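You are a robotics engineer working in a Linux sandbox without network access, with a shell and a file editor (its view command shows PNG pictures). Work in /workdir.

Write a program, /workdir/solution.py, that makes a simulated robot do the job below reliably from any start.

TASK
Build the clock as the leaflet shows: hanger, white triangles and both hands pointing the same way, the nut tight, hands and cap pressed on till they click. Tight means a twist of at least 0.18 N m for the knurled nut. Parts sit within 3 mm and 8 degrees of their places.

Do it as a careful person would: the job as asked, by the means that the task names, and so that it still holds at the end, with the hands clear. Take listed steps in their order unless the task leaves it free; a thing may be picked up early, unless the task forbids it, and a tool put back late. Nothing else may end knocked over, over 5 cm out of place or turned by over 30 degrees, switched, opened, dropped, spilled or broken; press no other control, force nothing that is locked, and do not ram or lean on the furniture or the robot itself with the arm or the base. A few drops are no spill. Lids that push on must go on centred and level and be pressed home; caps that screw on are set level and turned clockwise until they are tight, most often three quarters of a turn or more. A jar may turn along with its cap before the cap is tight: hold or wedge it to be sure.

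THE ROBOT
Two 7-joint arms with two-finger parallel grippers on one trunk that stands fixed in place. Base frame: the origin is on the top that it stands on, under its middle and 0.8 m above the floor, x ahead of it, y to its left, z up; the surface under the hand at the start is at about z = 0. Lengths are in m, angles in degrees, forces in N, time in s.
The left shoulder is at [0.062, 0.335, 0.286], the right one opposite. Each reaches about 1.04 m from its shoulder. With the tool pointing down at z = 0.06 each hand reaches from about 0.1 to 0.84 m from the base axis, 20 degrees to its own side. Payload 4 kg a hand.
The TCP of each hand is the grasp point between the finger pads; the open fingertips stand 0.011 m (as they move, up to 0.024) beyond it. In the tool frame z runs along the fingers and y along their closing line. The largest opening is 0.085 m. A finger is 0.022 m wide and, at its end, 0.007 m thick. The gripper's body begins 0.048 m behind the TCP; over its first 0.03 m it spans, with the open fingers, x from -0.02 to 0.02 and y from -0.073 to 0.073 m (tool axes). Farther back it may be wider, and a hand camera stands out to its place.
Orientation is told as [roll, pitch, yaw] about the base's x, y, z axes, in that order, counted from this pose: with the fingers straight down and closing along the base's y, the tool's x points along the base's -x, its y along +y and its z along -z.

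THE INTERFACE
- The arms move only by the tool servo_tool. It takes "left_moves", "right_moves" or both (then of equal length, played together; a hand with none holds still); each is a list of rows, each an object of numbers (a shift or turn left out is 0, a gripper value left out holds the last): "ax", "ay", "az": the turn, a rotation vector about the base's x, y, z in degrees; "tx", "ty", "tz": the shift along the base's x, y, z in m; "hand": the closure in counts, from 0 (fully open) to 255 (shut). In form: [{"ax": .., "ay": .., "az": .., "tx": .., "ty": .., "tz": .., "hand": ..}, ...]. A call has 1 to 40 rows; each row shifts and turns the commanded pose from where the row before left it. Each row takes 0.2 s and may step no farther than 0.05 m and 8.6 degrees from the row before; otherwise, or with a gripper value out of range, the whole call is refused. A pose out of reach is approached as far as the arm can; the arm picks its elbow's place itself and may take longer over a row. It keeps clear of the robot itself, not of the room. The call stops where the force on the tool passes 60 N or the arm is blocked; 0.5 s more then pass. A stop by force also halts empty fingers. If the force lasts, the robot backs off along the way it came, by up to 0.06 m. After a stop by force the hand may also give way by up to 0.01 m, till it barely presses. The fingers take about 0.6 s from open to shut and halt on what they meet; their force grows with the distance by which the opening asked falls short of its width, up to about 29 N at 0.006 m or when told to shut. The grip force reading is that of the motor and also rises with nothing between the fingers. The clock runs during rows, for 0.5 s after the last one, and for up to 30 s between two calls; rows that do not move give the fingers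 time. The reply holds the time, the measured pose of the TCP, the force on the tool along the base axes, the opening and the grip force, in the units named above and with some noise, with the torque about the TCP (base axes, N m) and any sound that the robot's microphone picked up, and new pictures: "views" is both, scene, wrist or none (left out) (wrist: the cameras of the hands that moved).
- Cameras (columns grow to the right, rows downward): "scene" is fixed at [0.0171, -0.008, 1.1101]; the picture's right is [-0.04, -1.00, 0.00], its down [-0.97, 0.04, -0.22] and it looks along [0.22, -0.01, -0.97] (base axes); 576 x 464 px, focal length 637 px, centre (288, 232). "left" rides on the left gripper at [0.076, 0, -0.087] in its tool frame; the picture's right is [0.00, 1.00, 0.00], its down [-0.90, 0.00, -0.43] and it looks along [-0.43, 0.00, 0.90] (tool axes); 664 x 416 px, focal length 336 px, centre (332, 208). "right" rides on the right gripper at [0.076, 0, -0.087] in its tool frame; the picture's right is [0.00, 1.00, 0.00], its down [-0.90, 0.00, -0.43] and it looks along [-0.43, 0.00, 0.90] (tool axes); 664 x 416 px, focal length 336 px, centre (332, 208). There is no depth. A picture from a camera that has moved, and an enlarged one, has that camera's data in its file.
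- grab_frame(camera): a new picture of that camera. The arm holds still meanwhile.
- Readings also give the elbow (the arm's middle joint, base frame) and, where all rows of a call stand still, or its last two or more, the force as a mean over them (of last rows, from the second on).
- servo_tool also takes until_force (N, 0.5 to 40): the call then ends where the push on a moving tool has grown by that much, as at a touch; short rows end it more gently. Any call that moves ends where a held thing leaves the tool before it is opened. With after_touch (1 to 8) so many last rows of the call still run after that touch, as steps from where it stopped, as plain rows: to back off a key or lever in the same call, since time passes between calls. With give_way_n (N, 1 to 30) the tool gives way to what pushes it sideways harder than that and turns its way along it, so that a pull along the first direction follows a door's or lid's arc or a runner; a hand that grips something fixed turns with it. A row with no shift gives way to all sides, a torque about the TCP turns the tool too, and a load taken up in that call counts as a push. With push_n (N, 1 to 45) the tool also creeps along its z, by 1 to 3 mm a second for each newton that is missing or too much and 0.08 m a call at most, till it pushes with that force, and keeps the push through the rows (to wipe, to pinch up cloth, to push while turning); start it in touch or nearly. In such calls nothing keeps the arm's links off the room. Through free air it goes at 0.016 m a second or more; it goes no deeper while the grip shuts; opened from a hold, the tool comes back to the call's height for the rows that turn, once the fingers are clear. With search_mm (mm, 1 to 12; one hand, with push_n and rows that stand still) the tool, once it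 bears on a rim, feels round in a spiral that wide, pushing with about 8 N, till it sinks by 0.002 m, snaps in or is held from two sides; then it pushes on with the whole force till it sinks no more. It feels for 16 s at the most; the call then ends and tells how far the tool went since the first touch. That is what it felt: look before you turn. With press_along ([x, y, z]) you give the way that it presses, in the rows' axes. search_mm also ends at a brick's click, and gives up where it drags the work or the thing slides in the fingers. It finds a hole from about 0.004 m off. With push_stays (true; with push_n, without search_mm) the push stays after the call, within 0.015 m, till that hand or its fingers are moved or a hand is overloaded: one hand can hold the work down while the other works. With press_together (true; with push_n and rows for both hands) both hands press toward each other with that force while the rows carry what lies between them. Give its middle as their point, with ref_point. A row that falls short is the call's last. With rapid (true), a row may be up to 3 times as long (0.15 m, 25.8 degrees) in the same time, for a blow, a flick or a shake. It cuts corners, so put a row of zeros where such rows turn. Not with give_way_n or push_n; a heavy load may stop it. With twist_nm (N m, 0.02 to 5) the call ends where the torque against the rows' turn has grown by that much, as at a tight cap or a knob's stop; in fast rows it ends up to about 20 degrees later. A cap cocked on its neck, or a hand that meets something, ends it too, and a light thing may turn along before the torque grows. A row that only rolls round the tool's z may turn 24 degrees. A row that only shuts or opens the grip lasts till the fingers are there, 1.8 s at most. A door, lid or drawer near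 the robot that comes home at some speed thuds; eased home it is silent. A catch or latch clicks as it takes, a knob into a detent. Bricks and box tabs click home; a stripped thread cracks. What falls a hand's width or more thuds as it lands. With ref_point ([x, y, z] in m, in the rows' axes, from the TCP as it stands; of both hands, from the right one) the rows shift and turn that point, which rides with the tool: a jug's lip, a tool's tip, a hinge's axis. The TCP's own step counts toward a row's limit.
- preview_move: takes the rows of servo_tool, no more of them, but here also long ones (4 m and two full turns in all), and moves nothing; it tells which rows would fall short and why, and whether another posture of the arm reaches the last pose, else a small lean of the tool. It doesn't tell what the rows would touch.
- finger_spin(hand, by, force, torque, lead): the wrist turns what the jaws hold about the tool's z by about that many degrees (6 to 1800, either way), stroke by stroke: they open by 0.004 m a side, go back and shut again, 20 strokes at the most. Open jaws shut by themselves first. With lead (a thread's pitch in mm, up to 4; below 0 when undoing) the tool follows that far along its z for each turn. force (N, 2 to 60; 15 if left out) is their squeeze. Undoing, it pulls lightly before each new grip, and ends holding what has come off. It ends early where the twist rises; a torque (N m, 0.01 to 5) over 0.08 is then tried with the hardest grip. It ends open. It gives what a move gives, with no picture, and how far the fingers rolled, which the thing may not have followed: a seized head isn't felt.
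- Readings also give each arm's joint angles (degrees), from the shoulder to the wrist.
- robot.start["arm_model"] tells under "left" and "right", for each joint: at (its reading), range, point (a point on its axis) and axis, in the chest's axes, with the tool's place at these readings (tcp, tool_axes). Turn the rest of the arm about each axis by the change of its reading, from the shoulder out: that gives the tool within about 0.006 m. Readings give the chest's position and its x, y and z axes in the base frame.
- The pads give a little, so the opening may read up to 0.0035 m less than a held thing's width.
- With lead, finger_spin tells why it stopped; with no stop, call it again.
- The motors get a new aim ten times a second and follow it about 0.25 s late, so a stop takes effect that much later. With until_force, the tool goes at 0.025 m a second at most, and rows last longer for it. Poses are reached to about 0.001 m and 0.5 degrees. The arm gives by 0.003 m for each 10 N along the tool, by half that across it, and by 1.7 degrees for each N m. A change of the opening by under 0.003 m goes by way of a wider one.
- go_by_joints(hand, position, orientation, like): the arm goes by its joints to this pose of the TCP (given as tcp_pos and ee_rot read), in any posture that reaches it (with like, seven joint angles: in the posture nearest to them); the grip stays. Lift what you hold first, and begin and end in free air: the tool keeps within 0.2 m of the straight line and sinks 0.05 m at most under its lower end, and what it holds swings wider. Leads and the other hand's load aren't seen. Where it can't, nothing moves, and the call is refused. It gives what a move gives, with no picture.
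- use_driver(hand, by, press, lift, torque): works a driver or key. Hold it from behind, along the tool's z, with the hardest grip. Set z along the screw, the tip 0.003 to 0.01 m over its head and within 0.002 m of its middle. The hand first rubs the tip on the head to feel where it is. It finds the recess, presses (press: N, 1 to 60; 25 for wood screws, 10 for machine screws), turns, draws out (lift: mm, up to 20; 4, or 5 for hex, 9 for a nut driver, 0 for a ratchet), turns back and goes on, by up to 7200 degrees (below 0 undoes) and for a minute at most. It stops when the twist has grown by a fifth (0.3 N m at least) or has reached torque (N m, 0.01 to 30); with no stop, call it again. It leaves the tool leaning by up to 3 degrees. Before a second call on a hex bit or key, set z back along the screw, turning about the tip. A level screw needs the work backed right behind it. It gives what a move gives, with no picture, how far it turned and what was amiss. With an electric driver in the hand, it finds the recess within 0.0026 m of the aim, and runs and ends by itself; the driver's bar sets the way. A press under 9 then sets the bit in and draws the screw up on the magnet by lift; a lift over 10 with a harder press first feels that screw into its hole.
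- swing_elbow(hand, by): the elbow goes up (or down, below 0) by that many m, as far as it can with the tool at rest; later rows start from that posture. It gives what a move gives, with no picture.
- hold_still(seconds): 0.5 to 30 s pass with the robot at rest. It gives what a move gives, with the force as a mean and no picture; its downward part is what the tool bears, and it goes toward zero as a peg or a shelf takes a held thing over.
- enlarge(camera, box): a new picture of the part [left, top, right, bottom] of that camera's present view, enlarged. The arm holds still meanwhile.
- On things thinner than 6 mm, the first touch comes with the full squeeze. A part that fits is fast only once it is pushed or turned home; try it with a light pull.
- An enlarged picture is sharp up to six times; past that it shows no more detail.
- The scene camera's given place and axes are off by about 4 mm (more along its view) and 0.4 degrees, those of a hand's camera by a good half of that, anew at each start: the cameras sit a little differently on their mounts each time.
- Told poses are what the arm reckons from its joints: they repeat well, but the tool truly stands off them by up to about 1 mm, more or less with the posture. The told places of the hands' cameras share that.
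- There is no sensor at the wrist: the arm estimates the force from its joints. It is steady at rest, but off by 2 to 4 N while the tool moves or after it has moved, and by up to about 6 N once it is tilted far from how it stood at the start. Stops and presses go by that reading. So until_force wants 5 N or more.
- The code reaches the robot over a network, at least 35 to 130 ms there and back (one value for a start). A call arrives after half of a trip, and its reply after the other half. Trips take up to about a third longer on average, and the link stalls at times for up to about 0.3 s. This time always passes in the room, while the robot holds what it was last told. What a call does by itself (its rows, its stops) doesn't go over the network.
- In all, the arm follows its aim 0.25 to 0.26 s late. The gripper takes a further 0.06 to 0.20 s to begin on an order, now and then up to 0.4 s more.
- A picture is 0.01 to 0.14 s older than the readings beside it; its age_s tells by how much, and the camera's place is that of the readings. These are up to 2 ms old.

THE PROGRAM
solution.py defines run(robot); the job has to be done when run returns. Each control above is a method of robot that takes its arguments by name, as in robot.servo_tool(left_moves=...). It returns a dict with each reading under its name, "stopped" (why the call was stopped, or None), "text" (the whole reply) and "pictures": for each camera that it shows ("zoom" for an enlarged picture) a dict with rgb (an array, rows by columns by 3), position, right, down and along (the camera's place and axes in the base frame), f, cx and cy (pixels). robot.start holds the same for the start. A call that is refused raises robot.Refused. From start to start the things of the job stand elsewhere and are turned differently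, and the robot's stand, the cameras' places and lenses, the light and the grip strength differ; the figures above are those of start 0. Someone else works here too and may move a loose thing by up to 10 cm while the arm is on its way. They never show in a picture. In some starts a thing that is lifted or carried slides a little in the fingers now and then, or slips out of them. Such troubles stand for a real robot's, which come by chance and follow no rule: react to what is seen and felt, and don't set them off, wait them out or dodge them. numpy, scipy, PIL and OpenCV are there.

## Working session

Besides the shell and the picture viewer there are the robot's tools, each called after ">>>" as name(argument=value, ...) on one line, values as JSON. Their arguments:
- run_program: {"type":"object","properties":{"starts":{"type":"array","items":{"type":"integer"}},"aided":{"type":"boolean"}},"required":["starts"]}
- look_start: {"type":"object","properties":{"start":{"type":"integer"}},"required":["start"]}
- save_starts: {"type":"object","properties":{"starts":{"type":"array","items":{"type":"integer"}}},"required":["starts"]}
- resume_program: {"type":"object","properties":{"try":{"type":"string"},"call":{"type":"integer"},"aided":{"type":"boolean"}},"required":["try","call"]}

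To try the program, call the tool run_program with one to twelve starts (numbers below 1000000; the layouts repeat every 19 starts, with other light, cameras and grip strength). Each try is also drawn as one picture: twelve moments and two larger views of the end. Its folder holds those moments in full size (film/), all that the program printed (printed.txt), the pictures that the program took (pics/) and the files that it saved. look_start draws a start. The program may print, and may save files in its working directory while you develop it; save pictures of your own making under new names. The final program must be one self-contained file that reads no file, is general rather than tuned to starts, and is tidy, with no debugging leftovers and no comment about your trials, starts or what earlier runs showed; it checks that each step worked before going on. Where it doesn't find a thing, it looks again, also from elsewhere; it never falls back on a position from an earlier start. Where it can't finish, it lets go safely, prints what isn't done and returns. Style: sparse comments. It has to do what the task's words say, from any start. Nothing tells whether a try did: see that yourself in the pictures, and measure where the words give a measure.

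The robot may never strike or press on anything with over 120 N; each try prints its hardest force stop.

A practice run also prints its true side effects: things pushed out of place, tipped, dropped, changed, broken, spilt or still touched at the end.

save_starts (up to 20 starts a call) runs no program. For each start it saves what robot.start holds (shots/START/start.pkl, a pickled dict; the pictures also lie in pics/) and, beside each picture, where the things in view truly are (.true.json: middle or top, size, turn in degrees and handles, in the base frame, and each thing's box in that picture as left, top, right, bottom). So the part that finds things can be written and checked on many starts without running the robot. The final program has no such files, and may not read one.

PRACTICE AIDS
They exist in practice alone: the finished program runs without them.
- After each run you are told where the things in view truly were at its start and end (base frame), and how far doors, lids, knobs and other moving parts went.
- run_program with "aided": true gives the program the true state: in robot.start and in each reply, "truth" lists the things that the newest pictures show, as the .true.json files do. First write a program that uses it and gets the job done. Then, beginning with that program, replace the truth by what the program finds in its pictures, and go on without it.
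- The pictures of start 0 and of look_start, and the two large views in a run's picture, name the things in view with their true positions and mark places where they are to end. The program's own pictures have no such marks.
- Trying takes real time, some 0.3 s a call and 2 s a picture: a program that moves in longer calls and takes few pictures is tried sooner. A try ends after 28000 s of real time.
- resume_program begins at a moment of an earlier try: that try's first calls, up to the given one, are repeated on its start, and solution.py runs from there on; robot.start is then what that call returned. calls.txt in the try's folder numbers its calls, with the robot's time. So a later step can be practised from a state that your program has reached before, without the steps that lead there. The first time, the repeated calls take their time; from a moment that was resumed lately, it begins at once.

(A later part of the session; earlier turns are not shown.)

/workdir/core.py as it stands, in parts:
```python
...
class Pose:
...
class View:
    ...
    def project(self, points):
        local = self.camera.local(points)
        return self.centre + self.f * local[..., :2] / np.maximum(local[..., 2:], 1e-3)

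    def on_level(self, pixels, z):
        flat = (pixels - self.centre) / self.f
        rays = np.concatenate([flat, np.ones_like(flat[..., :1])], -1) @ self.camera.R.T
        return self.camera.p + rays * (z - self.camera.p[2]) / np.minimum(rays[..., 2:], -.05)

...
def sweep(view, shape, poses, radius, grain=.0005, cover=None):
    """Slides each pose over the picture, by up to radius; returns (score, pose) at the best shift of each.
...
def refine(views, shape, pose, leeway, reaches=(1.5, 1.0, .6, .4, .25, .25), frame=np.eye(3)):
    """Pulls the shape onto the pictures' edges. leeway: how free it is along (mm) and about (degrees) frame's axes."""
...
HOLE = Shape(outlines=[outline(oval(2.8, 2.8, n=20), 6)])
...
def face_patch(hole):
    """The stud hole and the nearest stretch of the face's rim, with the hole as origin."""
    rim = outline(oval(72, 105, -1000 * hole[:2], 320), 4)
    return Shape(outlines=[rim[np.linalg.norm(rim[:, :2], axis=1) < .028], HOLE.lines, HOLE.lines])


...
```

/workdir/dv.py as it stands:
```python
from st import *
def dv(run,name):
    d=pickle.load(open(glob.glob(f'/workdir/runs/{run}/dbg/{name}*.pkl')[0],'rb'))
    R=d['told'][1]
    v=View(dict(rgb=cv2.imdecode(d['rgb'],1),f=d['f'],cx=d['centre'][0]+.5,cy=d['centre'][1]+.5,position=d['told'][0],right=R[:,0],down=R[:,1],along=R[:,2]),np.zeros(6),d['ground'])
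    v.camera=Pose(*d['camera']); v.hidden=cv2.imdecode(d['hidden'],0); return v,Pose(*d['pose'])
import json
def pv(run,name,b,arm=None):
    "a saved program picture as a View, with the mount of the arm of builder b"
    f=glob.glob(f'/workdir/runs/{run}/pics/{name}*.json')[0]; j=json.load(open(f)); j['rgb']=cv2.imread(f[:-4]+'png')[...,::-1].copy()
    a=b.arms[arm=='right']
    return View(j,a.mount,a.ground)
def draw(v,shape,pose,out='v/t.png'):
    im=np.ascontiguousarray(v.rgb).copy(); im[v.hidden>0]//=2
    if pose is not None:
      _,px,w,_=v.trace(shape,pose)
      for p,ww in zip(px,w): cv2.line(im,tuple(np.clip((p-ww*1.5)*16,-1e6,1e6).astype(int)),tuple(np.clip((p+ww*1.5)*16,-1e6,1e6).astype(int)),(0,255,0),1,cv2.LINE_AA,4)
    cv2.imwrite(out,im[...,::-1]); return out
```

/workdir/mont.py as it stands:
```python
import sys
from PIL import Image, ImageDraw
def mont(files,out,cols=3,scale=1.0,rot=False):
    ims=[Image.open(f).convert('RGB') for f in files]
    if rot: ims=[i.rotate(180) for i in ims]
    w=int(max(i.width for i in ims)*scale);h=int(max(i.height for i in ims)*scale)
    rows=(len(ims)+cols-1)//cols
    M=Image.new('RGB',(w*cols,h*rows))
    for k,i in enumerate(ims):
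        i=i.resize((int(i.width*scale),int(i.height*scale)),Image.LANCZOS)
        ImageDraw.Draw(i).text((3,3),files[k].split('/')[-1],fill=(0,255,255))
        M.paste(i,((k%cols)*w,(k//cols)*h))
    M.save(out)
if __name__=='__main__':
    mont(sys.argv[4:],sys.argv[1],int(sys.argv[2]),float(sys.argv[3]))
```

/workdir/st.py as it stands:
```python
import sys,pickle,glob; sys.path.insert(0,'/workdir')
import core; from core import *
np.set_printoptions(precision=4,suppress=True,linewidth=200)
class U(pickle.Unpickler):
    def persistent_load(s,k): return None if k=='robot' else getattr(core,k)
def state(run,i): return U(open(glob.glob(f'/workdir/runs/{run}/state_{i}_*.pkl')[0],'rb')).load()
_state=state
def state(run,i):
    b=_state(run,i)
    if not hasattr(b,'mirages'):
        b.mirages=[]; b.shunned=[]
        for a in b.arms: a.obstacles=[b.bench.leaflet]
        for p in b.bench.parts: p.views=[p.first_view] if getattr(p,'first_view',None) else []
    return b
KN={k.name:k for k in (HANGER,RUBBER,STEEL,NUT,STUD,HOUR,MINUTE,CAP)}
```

```bash
cd /workdir && cat > lg.sh <<'E'
#!/bin/bash
# lg.sh RUN START [from-pattern] [n] [more to leave out]
grep -v -E -e "   scan|force on the tool changed|^  +(File|raise|self|step|\^|~|arm,|if |return)${5:+|$5}" /workdir/runs/$1_start$2/log.txt | sed -n "/${3:-.}/,\$p" | cut -c1-175 | head -${4:-40}
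E
./lg.sh 035 133 'DONE minute' 60 '   (hand|spot|alone|gripped|shaft)' | tail -42; echo; ./lg.sh 035 133 'DONE stud 3' 22
```

```text
DONE minute hand 1144.4 2231 cpu 156
  grasp cap right cost 9.1 direct False slant 45 yaw -140 open 0.026 p [ 0.1249 -0.2607  0.0258]
  grasp cap right cost 9.3 direct False slant 45 yaw -140 open 0.026 p [ 0.1225 -0.2605  0.0258]
  set down cap [ 0.2149 -0.2907  0.0113] tilt 0 short 0.0019
  grasp cap left cost 1.2 direct True slant 0 yaw 60 open 0.026 p [ 0.2148 -0.2908  0.0367]
  grasp cap left cost 0.3 direct True slant 0 yaw 60 open 0.026 p [ 0.2159 -0.2911  0.0343]
   stir from [0.12 0.53] to -4.0 F [ 1.5 -0.9 -1.2] gap 0.0129
   insert (0, 0) short 0.3 rise 0.0 off [ 0.42 -0.47] F [ 0.7 -0.6  3.1] gap 0.0129 []
   press 0.0015 at 0.2 F [0.6 0.9 4.5] []
   press 0.003 at 0.2 F [ 1.3 -0.8  5.2] []
   press 0.0045 at -0.9 F [-1.3  0.6 10. ] ['snap']
  seated cap off [ 0.5  0.3 -0. ] yaw 0.0 tilt 0.0 [0.84 0.44 0.34 0.15 0.25]
   home 0.001 at -0.1 F [ 1.  -0.5  0.3] ['snap']
   home 0.003 at -0.1 F [-0.4  0.3  4.5] ['snap']
   home 0.005 at -0.2 F [-0.5  0.8  7.9] ['snap']
   home 0.007 at -0.2 F [ 0.9  2.  11.9] ['snap']
   home 0.009 at -0.1 F [ 1.   3.6 14.9] ['snap']
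   home 0.011 at -0.2 F [-0.2  3.3 18.3] ['snap']
  seated cap off [ 0.4 -0.7  0. ] yaw 0.0 tilt 0.0 [0.85 0.62 0.35 0.12 0.26]
DONE cap 1258.4 2458 cpu 170
  face [ 0.3357 -0.1122  0.0585] yaw -0.36 s0.81
  seated stud off [ 0.6 -0.2  0. ] yaw -0.0 tilt 0.0 [0.81 0.74 0.34 0.31 0.15]
  seated stud off [-0.   0.3  0. ] yaw -0.0 tilt 0.0 [0.68 0.18 0.27 0.12 0.13]
  seated stud off [-0.1  0.5  0. ] yaw -0.0 tilt 0.0 [0.2  0.14 0.19 0.15 0.12]
  seated stud off [0.7 0.7 0. ] yaw -0.0 tilt 0.0 [0.82 0.74 0.31 0.13 0.14]
  seated stud off [ 0.6 -0.2 20. ] yaw 0.0 tilt 0.0 [0.15 0.23 0.18 0.23 0.26]
  seated stud off [ 0.3 -0.5 20. ] yaw -0.0 tilt 0.0 [0.24 0.24 0.27 0.26 0.34]
   short 25 right hand would fall short: row 23, 24 (row 23: joint 6 at its end (1 is at the shoulder); short by 0.009 m and 1.0 degrees; another posture of the arm reaches th
  examine stud [ 0.2798 -0.1169  0.0159]
   short 18 right hand would fall short: row 1, 2 (row 1: joint 6 at its end (1 is at the shoulder); short by 0.041 m and 0.0 degrees; another posture of the arm reaches the l
  examine stud [ 0.2807 -0.1182  0.0159]
  examine stud [ 0.2808 -0.1183  0.016 ]
Traceback (most recent call last):
<run_path>.Failed: the stud lies where no hand can take it


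DONE stud 3 966.4 1889 cpu 128
  grasp stud left cost 8.0 direct False slant 18 yaw -2 open 0.027 p [ 0.2606 -0.1077  0.0897]
   spot stud [ 0.2769 -0.1112  0.0613] s0.64 t1
  grasp stud left cost 1.5 direct True slant 1 yaw 40 open 0.027 p [ 0.2773 -0.1108  0.0927]
   spot stud [ 0.2775 -0.111   0.0593] s0.74 t0
  grasp stud left cost 1.0 direct True slant 0 yaw 40 open 0.027 p [ 0.2774 -0.1109  0.0906]
   hidden
   gripped gap 0.014 force 23.8 at [ 0.0001 -0.0007  0.0005]
   hand stud was [ 0.3  0.  31.8] now [ 0.1  0.4 31.8] steady z31.7 s0.62 free z32.7 s0.67 turn 2.0 gap 0.014
   hand stud was [ 0.1  0.4 31.8] now [ 0.3  0.1 31.8] steady z32.3 s0.54 free z32.6 s0.67 turn 1.7 gap 0.014
   hole left [-0.64  0.37  0.  ] s0.89 [-0.15  0.02  0.  ] s0.75
   hand stud was [ 0.3  0.1 31.8] now [ 0.3  0.1 31.8] steady z32.2 s0.47 free z32.5 s0.62 turn 2.2 gap 0.014
   stir from [-0.47 -0.06] to -4.4 F [ 1.5 -0.7  0.1] gap 0.014
   insert (0, 0) short 2.0 rise 0.0 off [-0.07 -0.36] F [ 1.5 -0.7  0.1] gap 0.014 []
  seated stud off [-0.   0.8  0.1] yaw -0.0 tilt 0.0 [0.74 0.24 0.37 0.23 0.2 ]
DONE stud 4 1006.0 1966 cpu 133
  grasp hour hand left cost 7.9 direct False slant 30 yaw 9 open 0.028 p [0.0835 0.0228 0.0274]
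   spot hour hand [ 0.0787  0.0214 -0.    ] s0.62 t0
  grasp hour hand left cost 7.7 direct False slant 30 yaw 8 open 0.028 p [0.0847 0.0222 0.0274]
   spot hour hand [ 0.0783  0.0211 -0.    ] s0.62 t0
   gripped gap 0.0147 force 26.2 at [-0.     -0.0001 -0.0002]
   hand hour hand was [ 8.5  0.  26.5] now [ 7.2  0.3 28.4] steady z26.8 s0.59 free z28.4 s0.74 turn 1.4 gap 0.0147
```

```bash
cd /workdir && for s in 135 136 142; do echo == $s; ./lg.sh 035 $s 'DONE knurled' 32 '   (hand|spot|alone|gripped|shaft)' | sed '/DONE tight/q'; done; for s in 133 134 136 137 139 140 141 142 143 144; do echo $s $(grep -E '^  face|holder' runs/035_start$s/log.txt | sed 's/.*yaw//; s/ s0.*//; s/ s1.*//'); done
```

```text
== 135
DONE knurled nut 494.7 939 cpu 138
  face [ 0.2824 -0.0604  0.0588] yaw -2.60 s0.92
  holder left 23
   nut [ 0.2831 -0.0606  0.0721] s0.72
   spin ['fingers rolled: 920.0\nstrokes: 6'] [ 0.2836 -0.0618  0.0957] 180 []
   spin ['fingers rolled: 720.0\nstrokes: 5'] [ 0.2836 -0.0621  0.095 ] 180 []
   stop finger_spin it turns too hard, or the strokes slip, at about 0.16 N m
   spin ['fingers rolled: 149.0\nstrokes: 3\nstopped: it turns too hard, or the strokes slip, at about 0.16 N m'] [ 0.2838 -0.0627  0.0946] 180 []
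   stop finger_spin the twist at the wrist rose to the torque asked for
   spin ['fingers rolled: 232.0\nstrokes: 4\nstopped: the twist at the wrist rose to the torque asked for'] [ 0.2844 -0.0631  0.0931] -26 []
   stop finger_spin the twist at the wrist rose to the torque asked for
   spin ['fingers rolled: 1.0\nstrokes: 2\nstopped: the twist at the wrist rose to the torque asked for'] [ 0.2842 -0.0629  0.093 ] -28 []
   nut [ 0.283  -0.0622  0.066 ] s0.74
  face [ 0.2817 -0.0633  0.0588] yaw -5.13 s0.91
   nut [ 0.2828 -0.062   0.0661] s0.73
   stop finger_spin the twist at the wrist rose to the torque asked for
   spin ['fingers rolled: 253.0\nstrokes: 5\nstopped: the twist at the wrist rose to the torque asked for'] [ 0.2824 -0.0656  0.0934] -31 []
   stop finger_spin the twist at the wrist rose to the torque asked for
   spin ['fingers rolled: 1.0\nstrokes: 2\nstopped: the twist at the wrist rose to the torque asked for'] [ 0.2819 -0.0655  0.0934] -31 []
   nut [ 0.2839 -0.0618  0.0639] s0.18
  face [ 0.2807 -0.066   0.0588] yaw -7.80 s0.91
   nut [ 0.2836 -0.0593  0.0684] s0.18
   stop finger_spin the twist at the wrist rose to the torque asked for
   spin ['fingers rolled: 203.0\nstrokes: 6\nstopped: the twist at the wrist rose to the torque asked for'] [ 0.2824 -0.0692  0.093 ] -47 []
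   stop finger_spin the twist at the wrist rose to the torque asked for
   spin ['fingers rolled: 21.0\nstrokes: 2\nstopped: the twist at the wrist rose to the torque asked for'] [ 0.2819 -0.0695  0.0928] -80 []
   nut [ 0.2845 -0.0608  0.0669] s0.21
  face [ 0.2796 -0.0689  0.0588] yaw -9.77 s0.92
   nut [ 0.2842 -0.061   0.0649] s0.26
   creep held 0 [array([-0.7883,  1.0517, -4.256 ])] [array([ 0.7, -4.2, 15.2])]
   stop servo_tool stopped in row 6 (right hand): the held thing left the tool; the commanded pose is now the measured one
Traceback (most recent call last):
== 136
DONE knurled nut 626.6 1088 cpu 97
  face [ 0.3345 -0.0601  0.059 ] yaw -5.26 s0.93
  holder right 33
   nut [ 0.3353 -0.0599  0.0718] s0.78
   spin ['fingers rolled: 1030.0\nstrokes: 6'] [ 0.3358 -0.0595  0.0931] 150 []
   spin ['fingers rolled: 770.0\nstrokes: 5'] [ 0.3356 -0.0591  0.092 ] 99 []
   stop finger_spin the twist at the wrist rose to the torque asked for
   spin ['fingers rolled: 193.0\nstrokes: 4\nstopped: the twist at the wrist rose to the torque asked for'] [ 0.3356 -0.0591  0.0935] -123 []
   stop finger_spin the twist at the wrist rose to the torque asked for
   spin ['fingers rolled: 2.0\nstrokes: 2\nstopped: the twist at the wrist rose to the torque asked for'] [ 0.3355 -0.0588  0.0936] -124 []
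   nut [ 0.3362 -0.0591  0.0659] s0.73
  face [ 0.3369 -0.0581  0.0589] yaw -6.43 s0.92
   nut [ 0.336  -0.0594  0.0651] s0.72
   stop finger_spin the twist at the wrist rose to the torque asked for
   spin ['fingers rolled: 55.0\nstrokes: 2\nstopped: the twist at the wrist rose to the torque asked for'] [ 0.3353 -0.0578  0.0937] 97 []
   stop finger_spin the twist at the wrist rose to the torque asked for
   spin ['fingers rolled: 2.0\nstrokes: 2\nstopped: the twist at the wrist rose to the torque asked for'] [ 0.3353 -0.0578  0.0936] 96 []
   nut [ 0.3358 -0.0586  0.0664] s0.72
  face [ 0.337  -0.0582  0.0589] yaw -7.78 s0.91
   nut [ 0.3361 -0.0594  0.0646] s0.72
   stop finger_spin the twist at the wrist rose to the torque asked for
   spin ['fingers rolled: 2.0\nstrokes: 2\nstopped: the twist at the wrist rose to the torque asked for'] [ 0.3353 -0.0577  0.0932] 96 []
   stop finger_spin the twist at the wrist rose to the torque asked for
   spin ['fingers rolled: 1.0\nstrokes: 2\nstopped: the twist at the wrist rose to the torque asked for'] [ 0.3355 -0.0576  0.0934] 96 []
   nut [ 0.3361 -0.0589  0.0652] s0.71
  face [ 0.3369 -0.0578  0.0588] yaw -7.66 s0.90
   nut [ 0.3359 -0.0588  0.0658] s0.73
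   stop finger_spin the twist at the wrist rose to the torque asked for
   spin ['fingers rolled: 2.0\nstrokes: 2\nstopped: the twist at the wrist rose to the torque asked for'] [ 0.3355 -0.0576  0.0943] 93 []
   stop finger_spin the twist at the wrist rose to the torque asked for
   spin ['fingers rolled: 2.0\nstrokes: 2\nstopped: the twist at the wrist rose to the torque asked for'] [ 0.3356 -0.0575  0.0942] 92 []
   nut [ 0.3359 -0.0587  0.0653] s0.69
== 142
DONE knurled nut 609.4 1112 cpu 115
  face [ 0.2844 -0.1087  0.0586] yaw -1.14 s0.89
  holder left 28
   nut [ 0.2839 -0.1097  0.0722] s0.71
   spin ['fingers rolled: 930.0\nstrokes: 6'] [ 0.2841 -0.1101  0.0948] 169 []
   spin ['fingers rolled: 900.0\nstrokes: 6'] [ 0.2846 -0.1099  0.0938] 169 []
   stop finger_spin the twist at the wrist rose to the torque asked for
   spin ['fingers rolled: 192.0\nstrokes: 4\nstopped: the twist at the wrist rose to the torque asked for'] [ 0.2841 -0.1104  0.0934] -23 []
   stop finger_spin the twist at the wrist rose to the torque asked for
   spin ['fingers rolled: 2.0\nstrokes: 2\nstopped: the twist at the wrist rose to the torque asked for'] [ 0.2839 -0.1106  0.0934] -24 []
   nut [ 0.2834 -0.1095  0.066 ] s0.74
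  face [ 0.2827 -0.1106  0.0584] yaw -5.96 s0.90
   nut [ 0.283  -0.1098  0.0647] s0.71
   stop finger_spin the twist at the wrist rose to the torque asked for
   spin ['fingers rolled: 223.0\nstrokes: 4\nstopped: the twist at the wrist rose to the torque asked for'] [ 0.2835 -0.1119  0.0924] -23 []
   stop finger_spin the twist at the wrist rose to the torque asked for
   spin ['fingers rolled: 0.0\nstrokes: 2\nstopped: the twist at the wrist rose to the torque asked for'] [ 0.2833 -0.112   0.0925] -23 []
   nut [ 0.2829 -0.1103  0.0655] s0.76
  face [ 0.2823 -0.1111  0.0583] yaw -6.24 s0.89
   nut [ 0.2827 -0.1104  0.0656] s0.70
   stop finger_spin the twist at the wrist rose to the torque asked for
   spin ['fingers rolled: 222.0\nstrokes: 4\nstopped: the twist at the wrist rose to the torque asked for'] [ 0.2836 -0.1121  0.0922] -23 []
   stop finger_spin the twist at the wrist rose to the torque asked for
   spin ['fingers rolled: 1.0\nstrokes: 2\nstopped: the twist at the wrist rose to the torque asked for'] [ 0.2834 -0.1123  0.092 ] -23 []
   nut [ 0.2826 -0.1106  0.0658] s0.77
  face [ 0.2821 -0.1116  0.0583] yaw -6.86 s0.89
the nut is tight at about 0.3 N m
DONE tightening the nut 993.3 2261 cpu 117
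133 0.17 1.36 1.27 holder left 33 -1.23 -0.36
134 0.10 0.38 0.26 holder left 33 1.62 2.79
136 0.03 -3.96 -5.26 holder right 33 -6.43 -7.78 -7.66 -7.58 -7.59
137 0.12 -1.17 -2.44 holder right 18 -0.89 -0.07
139 0.08 -0.40 -1.43 holder right 33 0.50 0.81
140 0.10 -0.36 -1.29 holder right 33 2.58 3.06
141 -0.01 0.99 1.22 holder left 33 -1.91 -1.89
142 0.05 -0.22 -1.14 holder left 28 -5.96 -6.24 -6.86 -7.02
143 0.20 0.25 0.24 holder right 33 3.87 2.53 3.50
144 0.21 1.00 0.22 holder left 33 -1.55 -1.10
```

```bash
cd /workdir && ls runs/035_start136 runs/035_start136/film; grep -n finger_spin runs/035_start136/calls.txt | head; sed -n '372,392p' runs/035_start136/calls.txt | cut -c1-260; ./lg.sh 035 136 'DONE clearing' 30 '   (hand|spot|alone|gripped|shaft)'
```

```text
runs/035_start136:
calls.txt
dbg
film
film.png
log.txt
pics
printed.txt
solution.py
state_10_1084.8.pkl
state_11_1117.6.pkl
state_12_1151.6.pkl
state_13_1192.1.pkl
state_14_1262.2.pkl
state_15_1334.7.pkl
state_16_1342.5.pkl
state_1_110.1.pkl
state_2_157.4.pkl
state_3_262.2.pkl
state_4_319.2.pkl
state_5_383.7.pkl
state_6_434.0.pkl
state_7_626.6.pkl
state_8_1016.5.pkl
state_9_1050.7.pkl

runs/035_start136/film:
00_0s.png
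01_39s.png
02_79s.png
03_136s.png
04_198s.png
05_277s.png
06_382s.png
07_537s.png
08_774s.png
09_990s.png
10_1159s.png
11_1351s.png
392:392 621.1 s finger_spin
415:415 714.3 s finger_spin
416:416 773.7 s finger_spin
417:417 812.0 s finger_spin
418:418 824.5 s finger_spin
441:441 874.8 s finger_spin
442:442 887.4 s finger_spin
465:465 932.1 s finger_spin
466:466 944.4 s finger_spin
489:489 989.7 s finger_spin
372 576.8 s servo_tool
373 577.0 s enlarge
374 578.4 s servo_tool
375 580.3 s servo_tool
376 581.3 s servo_tool
377 581.3 s enlarge
378 582.6 s servo_tool
379 583.9 s servo_tool
380 584.0 s enlarge
381 584.3 s preview_move
382 586.4 s servo_tool
383 586.5 s enlarge
384 586.6 s enlarge
385 587.8 s servo_tool
386 588.9 s servo_tool
387 589.9 s servo_tool
388 590.8 s servo_tool
389 591.8 s servo_tool
390 598.4 s servo_tool
391 599.1 s servo_tool
392 621.1 s finger_spin
DONE clearing round the movement 319.2 522 cpu 55
  face [0.4006 0.1401 0.0591] yaw 0.03 s0.93
   hole left [-0.29  1.72 -0.  ] s0.60 [-0.11 -0.42  0.  ] s0.26
   hole right [-2.38 -0.46 -0.  ] s0.68 [-0.06 -0.17 -0.  ] s0.20
   squeeze 0.003 5.8 [array([-1.1,  4.4, -0.1]), array([ 0. , -7.1,  1.2])]
   squeeze 0.004 8.0 [array([-1.3,  7.2,  0.8]), array([-0.1, -8.7,  1.3])]
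   squeeze 0.005 8.2 [array([-1.3,  7.3,  0. ]), array([ 0. , -9. ,  1.8])]
   hole left [-4.29  6.22  0.  ] s0.25 [ 0.    0.05 -0.  ] s0.26
   hole right [ 0.36 -1.21  0.  ] s0.36 [-0.01 -0.13 -0.  ] s0.16
   shifts [array([-0.  ,  0.44, -0.  ]), array([-2.23,  0.44,  0.  ])]
   lower (0, 0) short 6.4 [array([1.29, 0.38]), array([ 0.32, -0.98])] [array([-0.9, -0.1,  1.2]), array([ 1.4, -3.6,  0.9])]
   lower (0, 0) short -1.9 [array([1.69, 0.68]), array([ 0.22, -1.08])] [array([-0.4,  0.4,  3.3]), array([ 1.6, -3.8,  1.8])]
  face [ 0.3347 -0.0588  0.0589] yaw -3.96 s0.92
DONE face 383.7 621 cpu 56
  grasp steel washer left cost 3.0 direct True slant 10 yaw -80 open 0.035 p [ 0.215  -0.0423  0.0374]
  grasp steel washer left cost 3.0 direct True slant 10 yaw -80 open 0.035 p [ 0.2144 -0.042   0.0374]
   stir from [-0.24  0.11] to -4.6 F [-0.2 -0.8  2.3] gap 0.0205
   insert (0, 0) short 2.1 rise 2.7 off [ 0.06 -0.19] F [-2.3  0.   2.2] gap 0.0205 []
  seated steel washer off [ 0.1  0.  -0. ] yaw 0.0 tilt 0.0 [0.43 0.48 0.18 0.15 0.18]
DONE steel washer 434.0 711 cpu 70
  grasp knurled nut right cost 6.5 direct False slant 1 yaw -90 open 0.038 p [ 0.4552 -0.2698  0.0341]
  grasp knurled nut right cost 5.8 direct False slant 1 yaw -90 open 0.038 p [ 0.4563 -0.2689  0.0341]
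  set down knurled nut [ 0.2154 -0.2392  0.0173] tilt 1 short 0.0011
  grasp knurled nut left cost 1.2 direct True slant 1 yaw 60 open 0.038 p [ 0.2152 -0.2394  0.0423]
  grasp knurled nut left cost 0.3 direct True slant 0 yaw 60 open 0.038 p [ 0.216  -0.2388  0.034 ]
  shun 1
  grasp knurled nut left cost 0.8 direct True slant 0 yaw 70 open 0.038 p [ 0.216  -0.2388  0.034 ]
  examine knurled nut [ 0.216  -0.2388  0.009 ]
  grasp knurled nut left cost 1.2 direct True slant 0 yaw 70 open 0.038 p [ 0.252  -0.1964  0.034 ]
  grasp knurled nut left cost 0.4 direct True slant 0 yaw 70 open 0.038 p [ 0.255  -0.1971  0.034 ]
```

```bash
cd /workdir && ls runs/035_start136/dbg | grep -E 'hole|face' | head -12; cd runs/035_start136; python ../../mont.py ../../v/m.png 3 0.7 film/08* film/09* $(ls dbg/*hole.jpg | head -4)
```

```text
031_face.jpg
031_face.pkl
032_hole.jpg
032_hole.pkl
033_hole.jpg
033_hole.pkl
034_hole.jpg
034_hole.pkl
035_hole.jpg
035_hole.pkl
036_face.jpg
036_face.pkl
```

View /workdir/v/m.png

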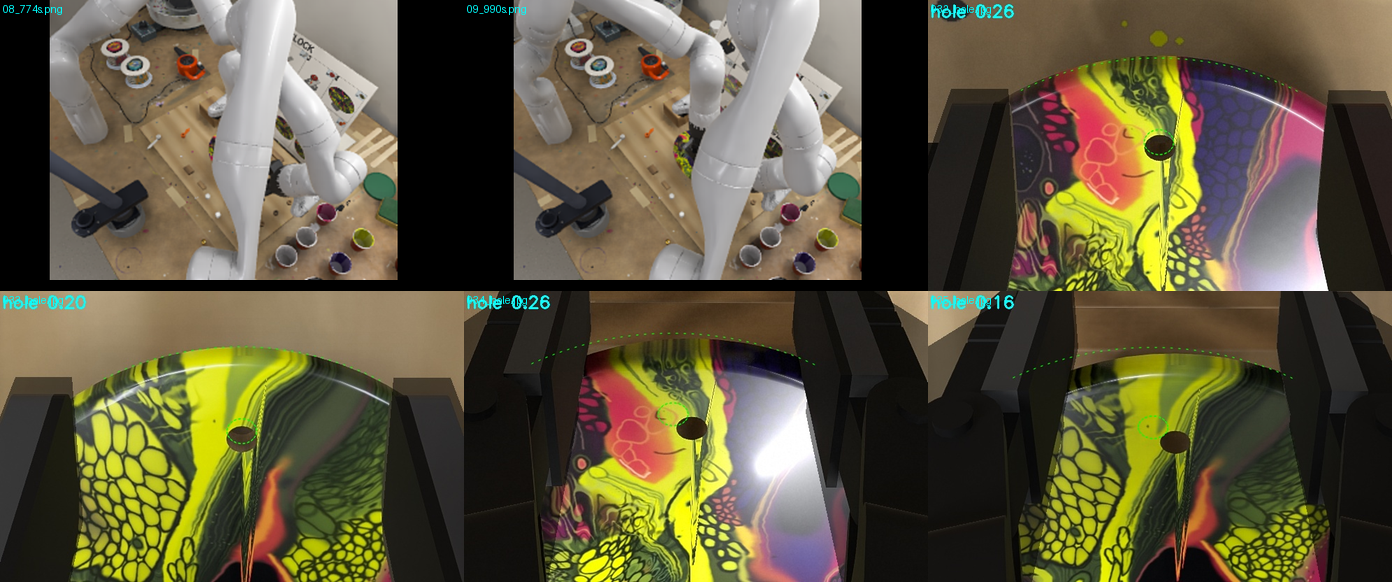

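```bash
cd /workdir && for s in 133 134 135 136 137 139 140 141 142 143 144; do echo $s $(sed -n '/DONE clearing/,/DONE face/p' runs/035_start$s/log.txt | grep -E '^   hole' | sed -E 's/.*\] s([0-9.]+) .* s([0-9.]+)/\1,\2/'); done
cat > t_hole.py <<'E'
from dv import *
for run,names in (('035_start136',('032','033','034','035')),('035_start137',None)):
    if names is None: names=[f.split('/')[-1][:3] for f in sorted(glob.glob(f'runs/{run}/dbg/*hole.pkl'))[:4]]
    for i,n in enumerate(names):
        v,pose=dv(run,n); hole=.088*(1,-1)[i%2]*Y; patch=face_patch(hole)
        out=[]
        for dz in np.arange(-.008,.0081,.002):
            g=Pose(v.on_level(v.project(pose.p+.006*Z),pose.p[2]+dz+.006)-.006*Z,pose.R)
            f=refine([v],patch,sweep(v,patch,[g],.008,.0004)[0][1],(2,2,.1,0,0,.5))
            h=refine([v],HOLE,f.pose,(1,1,.1,0,0,0),(.5,.4,.3,.2))
            out.append(f'{f.support:.2f}/{h.support:.2f}')
        print(run,n,pose.p,v.camera.p-pose.p,out)
E
python t_hole.py
```

```text
133 0.60,0.19 0.68,0.28 0.37,0.25 0.60,0.11
134 0.64,0.24 0.70,0.28 0.36,0.24 0.57,0.08
135 0.62,0.23 0.68,0.20 0.35,0.29 0.29,0.16
136 0.60,0.26 0.68,0.20 0.25,0.26 0.36,0.16
137 0.68,0.24 0.68,0.16 0.31,0.28 0.37,0.07
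139 0.65,0.16 0.71,0.27 0.29,0.24 0.59,0.09
140 0.64,0.21 0.70,0.23 0.35,0.29 0.60,0.15
141 0.65,0.20 0.66,0.17 0.32,0.23 0.58,0.21
142 0.65,0.17 0.71,0.28 0.31,0.24 0.56,0.07
143 0.64,0.15 0.70,0.24 0.30,0.23 0.54,0.15
144 0.66,0.27 0.71,0.24 0.39,0.24 0.57,0.19
035_start136 032 [0.4001 0.2294 0.0591] [-0.0006  0.1089  0.1712] ['0.31/0.52', '0.69/0.21', '0.64/0.14', '0.62/0.13', '0.61/0.30', '0.66/0.27', '0.65/0.28', '0.63/0.40', '0.59/1.00']
035_start136 033 [0.3982 0.0515 0.0591] [ 0.0008 -0.1062  0.1699] ['0.59/0.33', '0.69/0.25', '0.69/0.26', '0.71/0.26', '0.68/0.21', '0.70/0.31', '0.73/0.33', '0.70/0.33', '0.60/0.94']
035_start136 034 [0.3303 0.0349 0.112 ] [0.0018 0.0952 0.1043] ['0.57/0.05', '0.28/0.30', '0.30/0.27', '0.35/0.51', '0.39/0.58', '0.37/0.56', '0.56/0.16', '0.55/0.22', '0.68/0.72']
035_start136 035 [ 0.335  -0.1487  0.112 ] [-0.0052 -0.0936  0.1036] ['0.55/0.40', '0.32/0.18', '0.58/0.08', '0.35/0.20', '0.42/0.35', '0.34/0.32', '0.52/0.10', '0.56/0.23', '0.60/0.65']
035_start137 021 [0.3501 0.2798 0.0588] [0.0036 0.1046 0.171 ] ['0.62/0.18', '0.68/0.19', '0.65/0.16', '0.62/0.24', '0.67/0.24', '0.64/0.27', '0.61/0.30', '0.61/0.37', '0.57/1.00']
035_start137 022 [0.3495 0.1017 0.0588] [ 0.001  -0.1076  0.1711] ['0.63/0.44', '0.67/0.24', '0.68/0.26', '0.69/0.24', '0.68/0.16', '0.69/0.20', '0.67/0.20', '0.65/0.28', '0.62/0.91']
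035_start137 023 [0.2807 0.083  0.112 ] [0.0079 0.0914 0.1042] ['0.61/0.19', '0.30/0.36', '0.33/0.37', '0.28/0.23', '0.40/0.50', '0.40/0.56', '0.56/0.14', '0.57/0.28', '0.69/0.69']
035_start137 024 [ 0.2833 -0.0997  0.112 ] [ 0.0018 -0.0956  0.1041] ['0.51/0.45', '0.46/0.14', '0.46/0.10', '0.49/0.09', '0.34/0.27', '0.51/0.14', '0.46/0.22', '0.50/0.22', '0.47/0.64']
```

```bash
cd /workdir && ls && wc -l src/*.py && cat build.sh && cat devtail.py
```

```text
__pycache__
build.sh
core.py
dat.py
dev.py
devtail.py
devtail_dbg.py
dv.py
ed.py
hook.py
hs.pkl
hs.py
known.pkl
lay.py
lg.sh
lint.py
mkset.py
mont.py
mounts.pkl
p1.py
p2.py
pics
pvD.pkl
runs
shots
solution.py
src
src_031
src_033
src_035
st.py
start0
syn.py
t_hg.py
t_hole.py
t_id.py
t_ih.py
t_pg.py
t_pv.py
t_rec.py
t_tri.py
tl.py
tr.py
truth.py
v
vt.py
    88 src/a_base.py
   338 src/b_fit.py
   184 src/b_kit.py
   265 src/c_arm.py
   323 src/d_bench.py
   450 src/e_hands.py
   601 src/f_job.py
  2249 total
#!/bin/bash
# build.sh dev [LAST] | final     (dev appends hook.py)
cd /workdir; cat src/*.py > core.py; echo "def DEBUG(*a): pass" >> core.py
if [ "$1" = final ]; then cat src/*.py | grep -v '#dbg$' > solution.py
else (cat src/*.py devtail.py; echo "LAST = ${2:-99}"; cat hook.py) > solution.py; fi
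python -c "import ast;ast.parse(open('solution.py').read())"; wc -l solution.py

# ======================================================== development harness
import os, pickle, time, sys, traceback, builtins
np.set_printoptions(precision=4, suppress=True, linewidth=200)
_n = [0]
def DEBUG(tag, view, shape, fit):
    im = np.ascontiguousarray(view.rgb).copy(); im[view.hidden > 0] //= 2
    _, px, w, _ = view.trace(shape, fit.pose)
    for p, ww in zip(px, w):
        cv2.line(im, tuple(np.clip((p - ww * 1.5) * 16, -1e6, 1e6).astype(int)), tuple(np.clip((p + ww * 1.5) * 16, -1e6, 1e6).astype(int)), (0, 255, 0), 1, cv2.LINE_AA, 4)
    cv2.putText(im, f'{tag} {fit.support:.2f}', (3, 24), 0, .8, (0, 255, 255), 2)
    _n[0] += 1; os.makedirs('dbg', exist_ok=True)
    cv2.imwrite(f'dbg/{_n[0]:03d}_{tag}.jpg', im[..., ::-1])
    pickle.dump(dict(told=(view.told.p, view.told.R), camera=(view.camera.p, view.camera.R), f=view.f, centre=view.centre, ground=view.ground, pose=(fit.pose.p, fit.pose.R), rgb=cv2.imencode('.png', view.rgb)[1], hidden=cv2.imencode('.png', view.hidden)[1]), open(f'dbg/{_n[0]:03d}_{tag}.pkl', 'wb'))
class _P(pickle.Pickler):
    def persistent_id(self, o):
        if o is _P.robot: return 'robot'
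        if isinstance(o, (Kind, Shape)):
            for k, v in globals().items():
                if v is o: return k
        if isinstance(o, type) and globals().get(o.__name__) is o and o.__name__ in 'Builder Link Arm View Pose Bench Clutter Part Shape Solid Grasp Fit'.split(): return o.__name__
class _U(pickle.Unpickler):
    def persistent_load(self, k): return _P.robot if k == 'robot' else globals()[k]
def run(robot):
    _P.robot = robot; t0 = time.time(); log = open('log.txt', 'w', buffering=1); say = builtins.print
    globals()['print'] = lambda *a: say(*a, file=log)
    first = 0
    if 'arm_model' in robot.start and robot.start['clock'] < 1: b = Builder(robot)
    else:
        import glob
        f = [f for f in glob.glob('/workdir/runs/*/state_*.pkl') if f.endswith(f"_{robot.start['clock']}.pkl") and f.split('/')[3].split('_')[1] == os.getcwd().split('_')[-1]]
        f = sorted(f)[-1]; b = _U(open(f, 'rb')).load(); first = int(f.split('state_')[1].split('_')[0]); say('resumed', f)
    steps = b.steps(); out = []
    for i, (name, step) in list(enumerate(steps))[first:LAST]:
        try: step()
        except Exception as e:
            print(traceback.format_exc()); say('FAILED', name, repr(e)); break
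        b.link.call('hold_still', seconds=.5)
        print('DONE', name, b.link.readings['clock'], round(time.time() - t0), 'cpu', round(time.process_time()))
        _P(open(f"state_{i + 1}_{b.link.readings['clock']}.pkl", 'wb')).dump(b)
    else: say('all done', b.link.readings['clock'], round(time.time() - t0))
    b.stand_clear()
```

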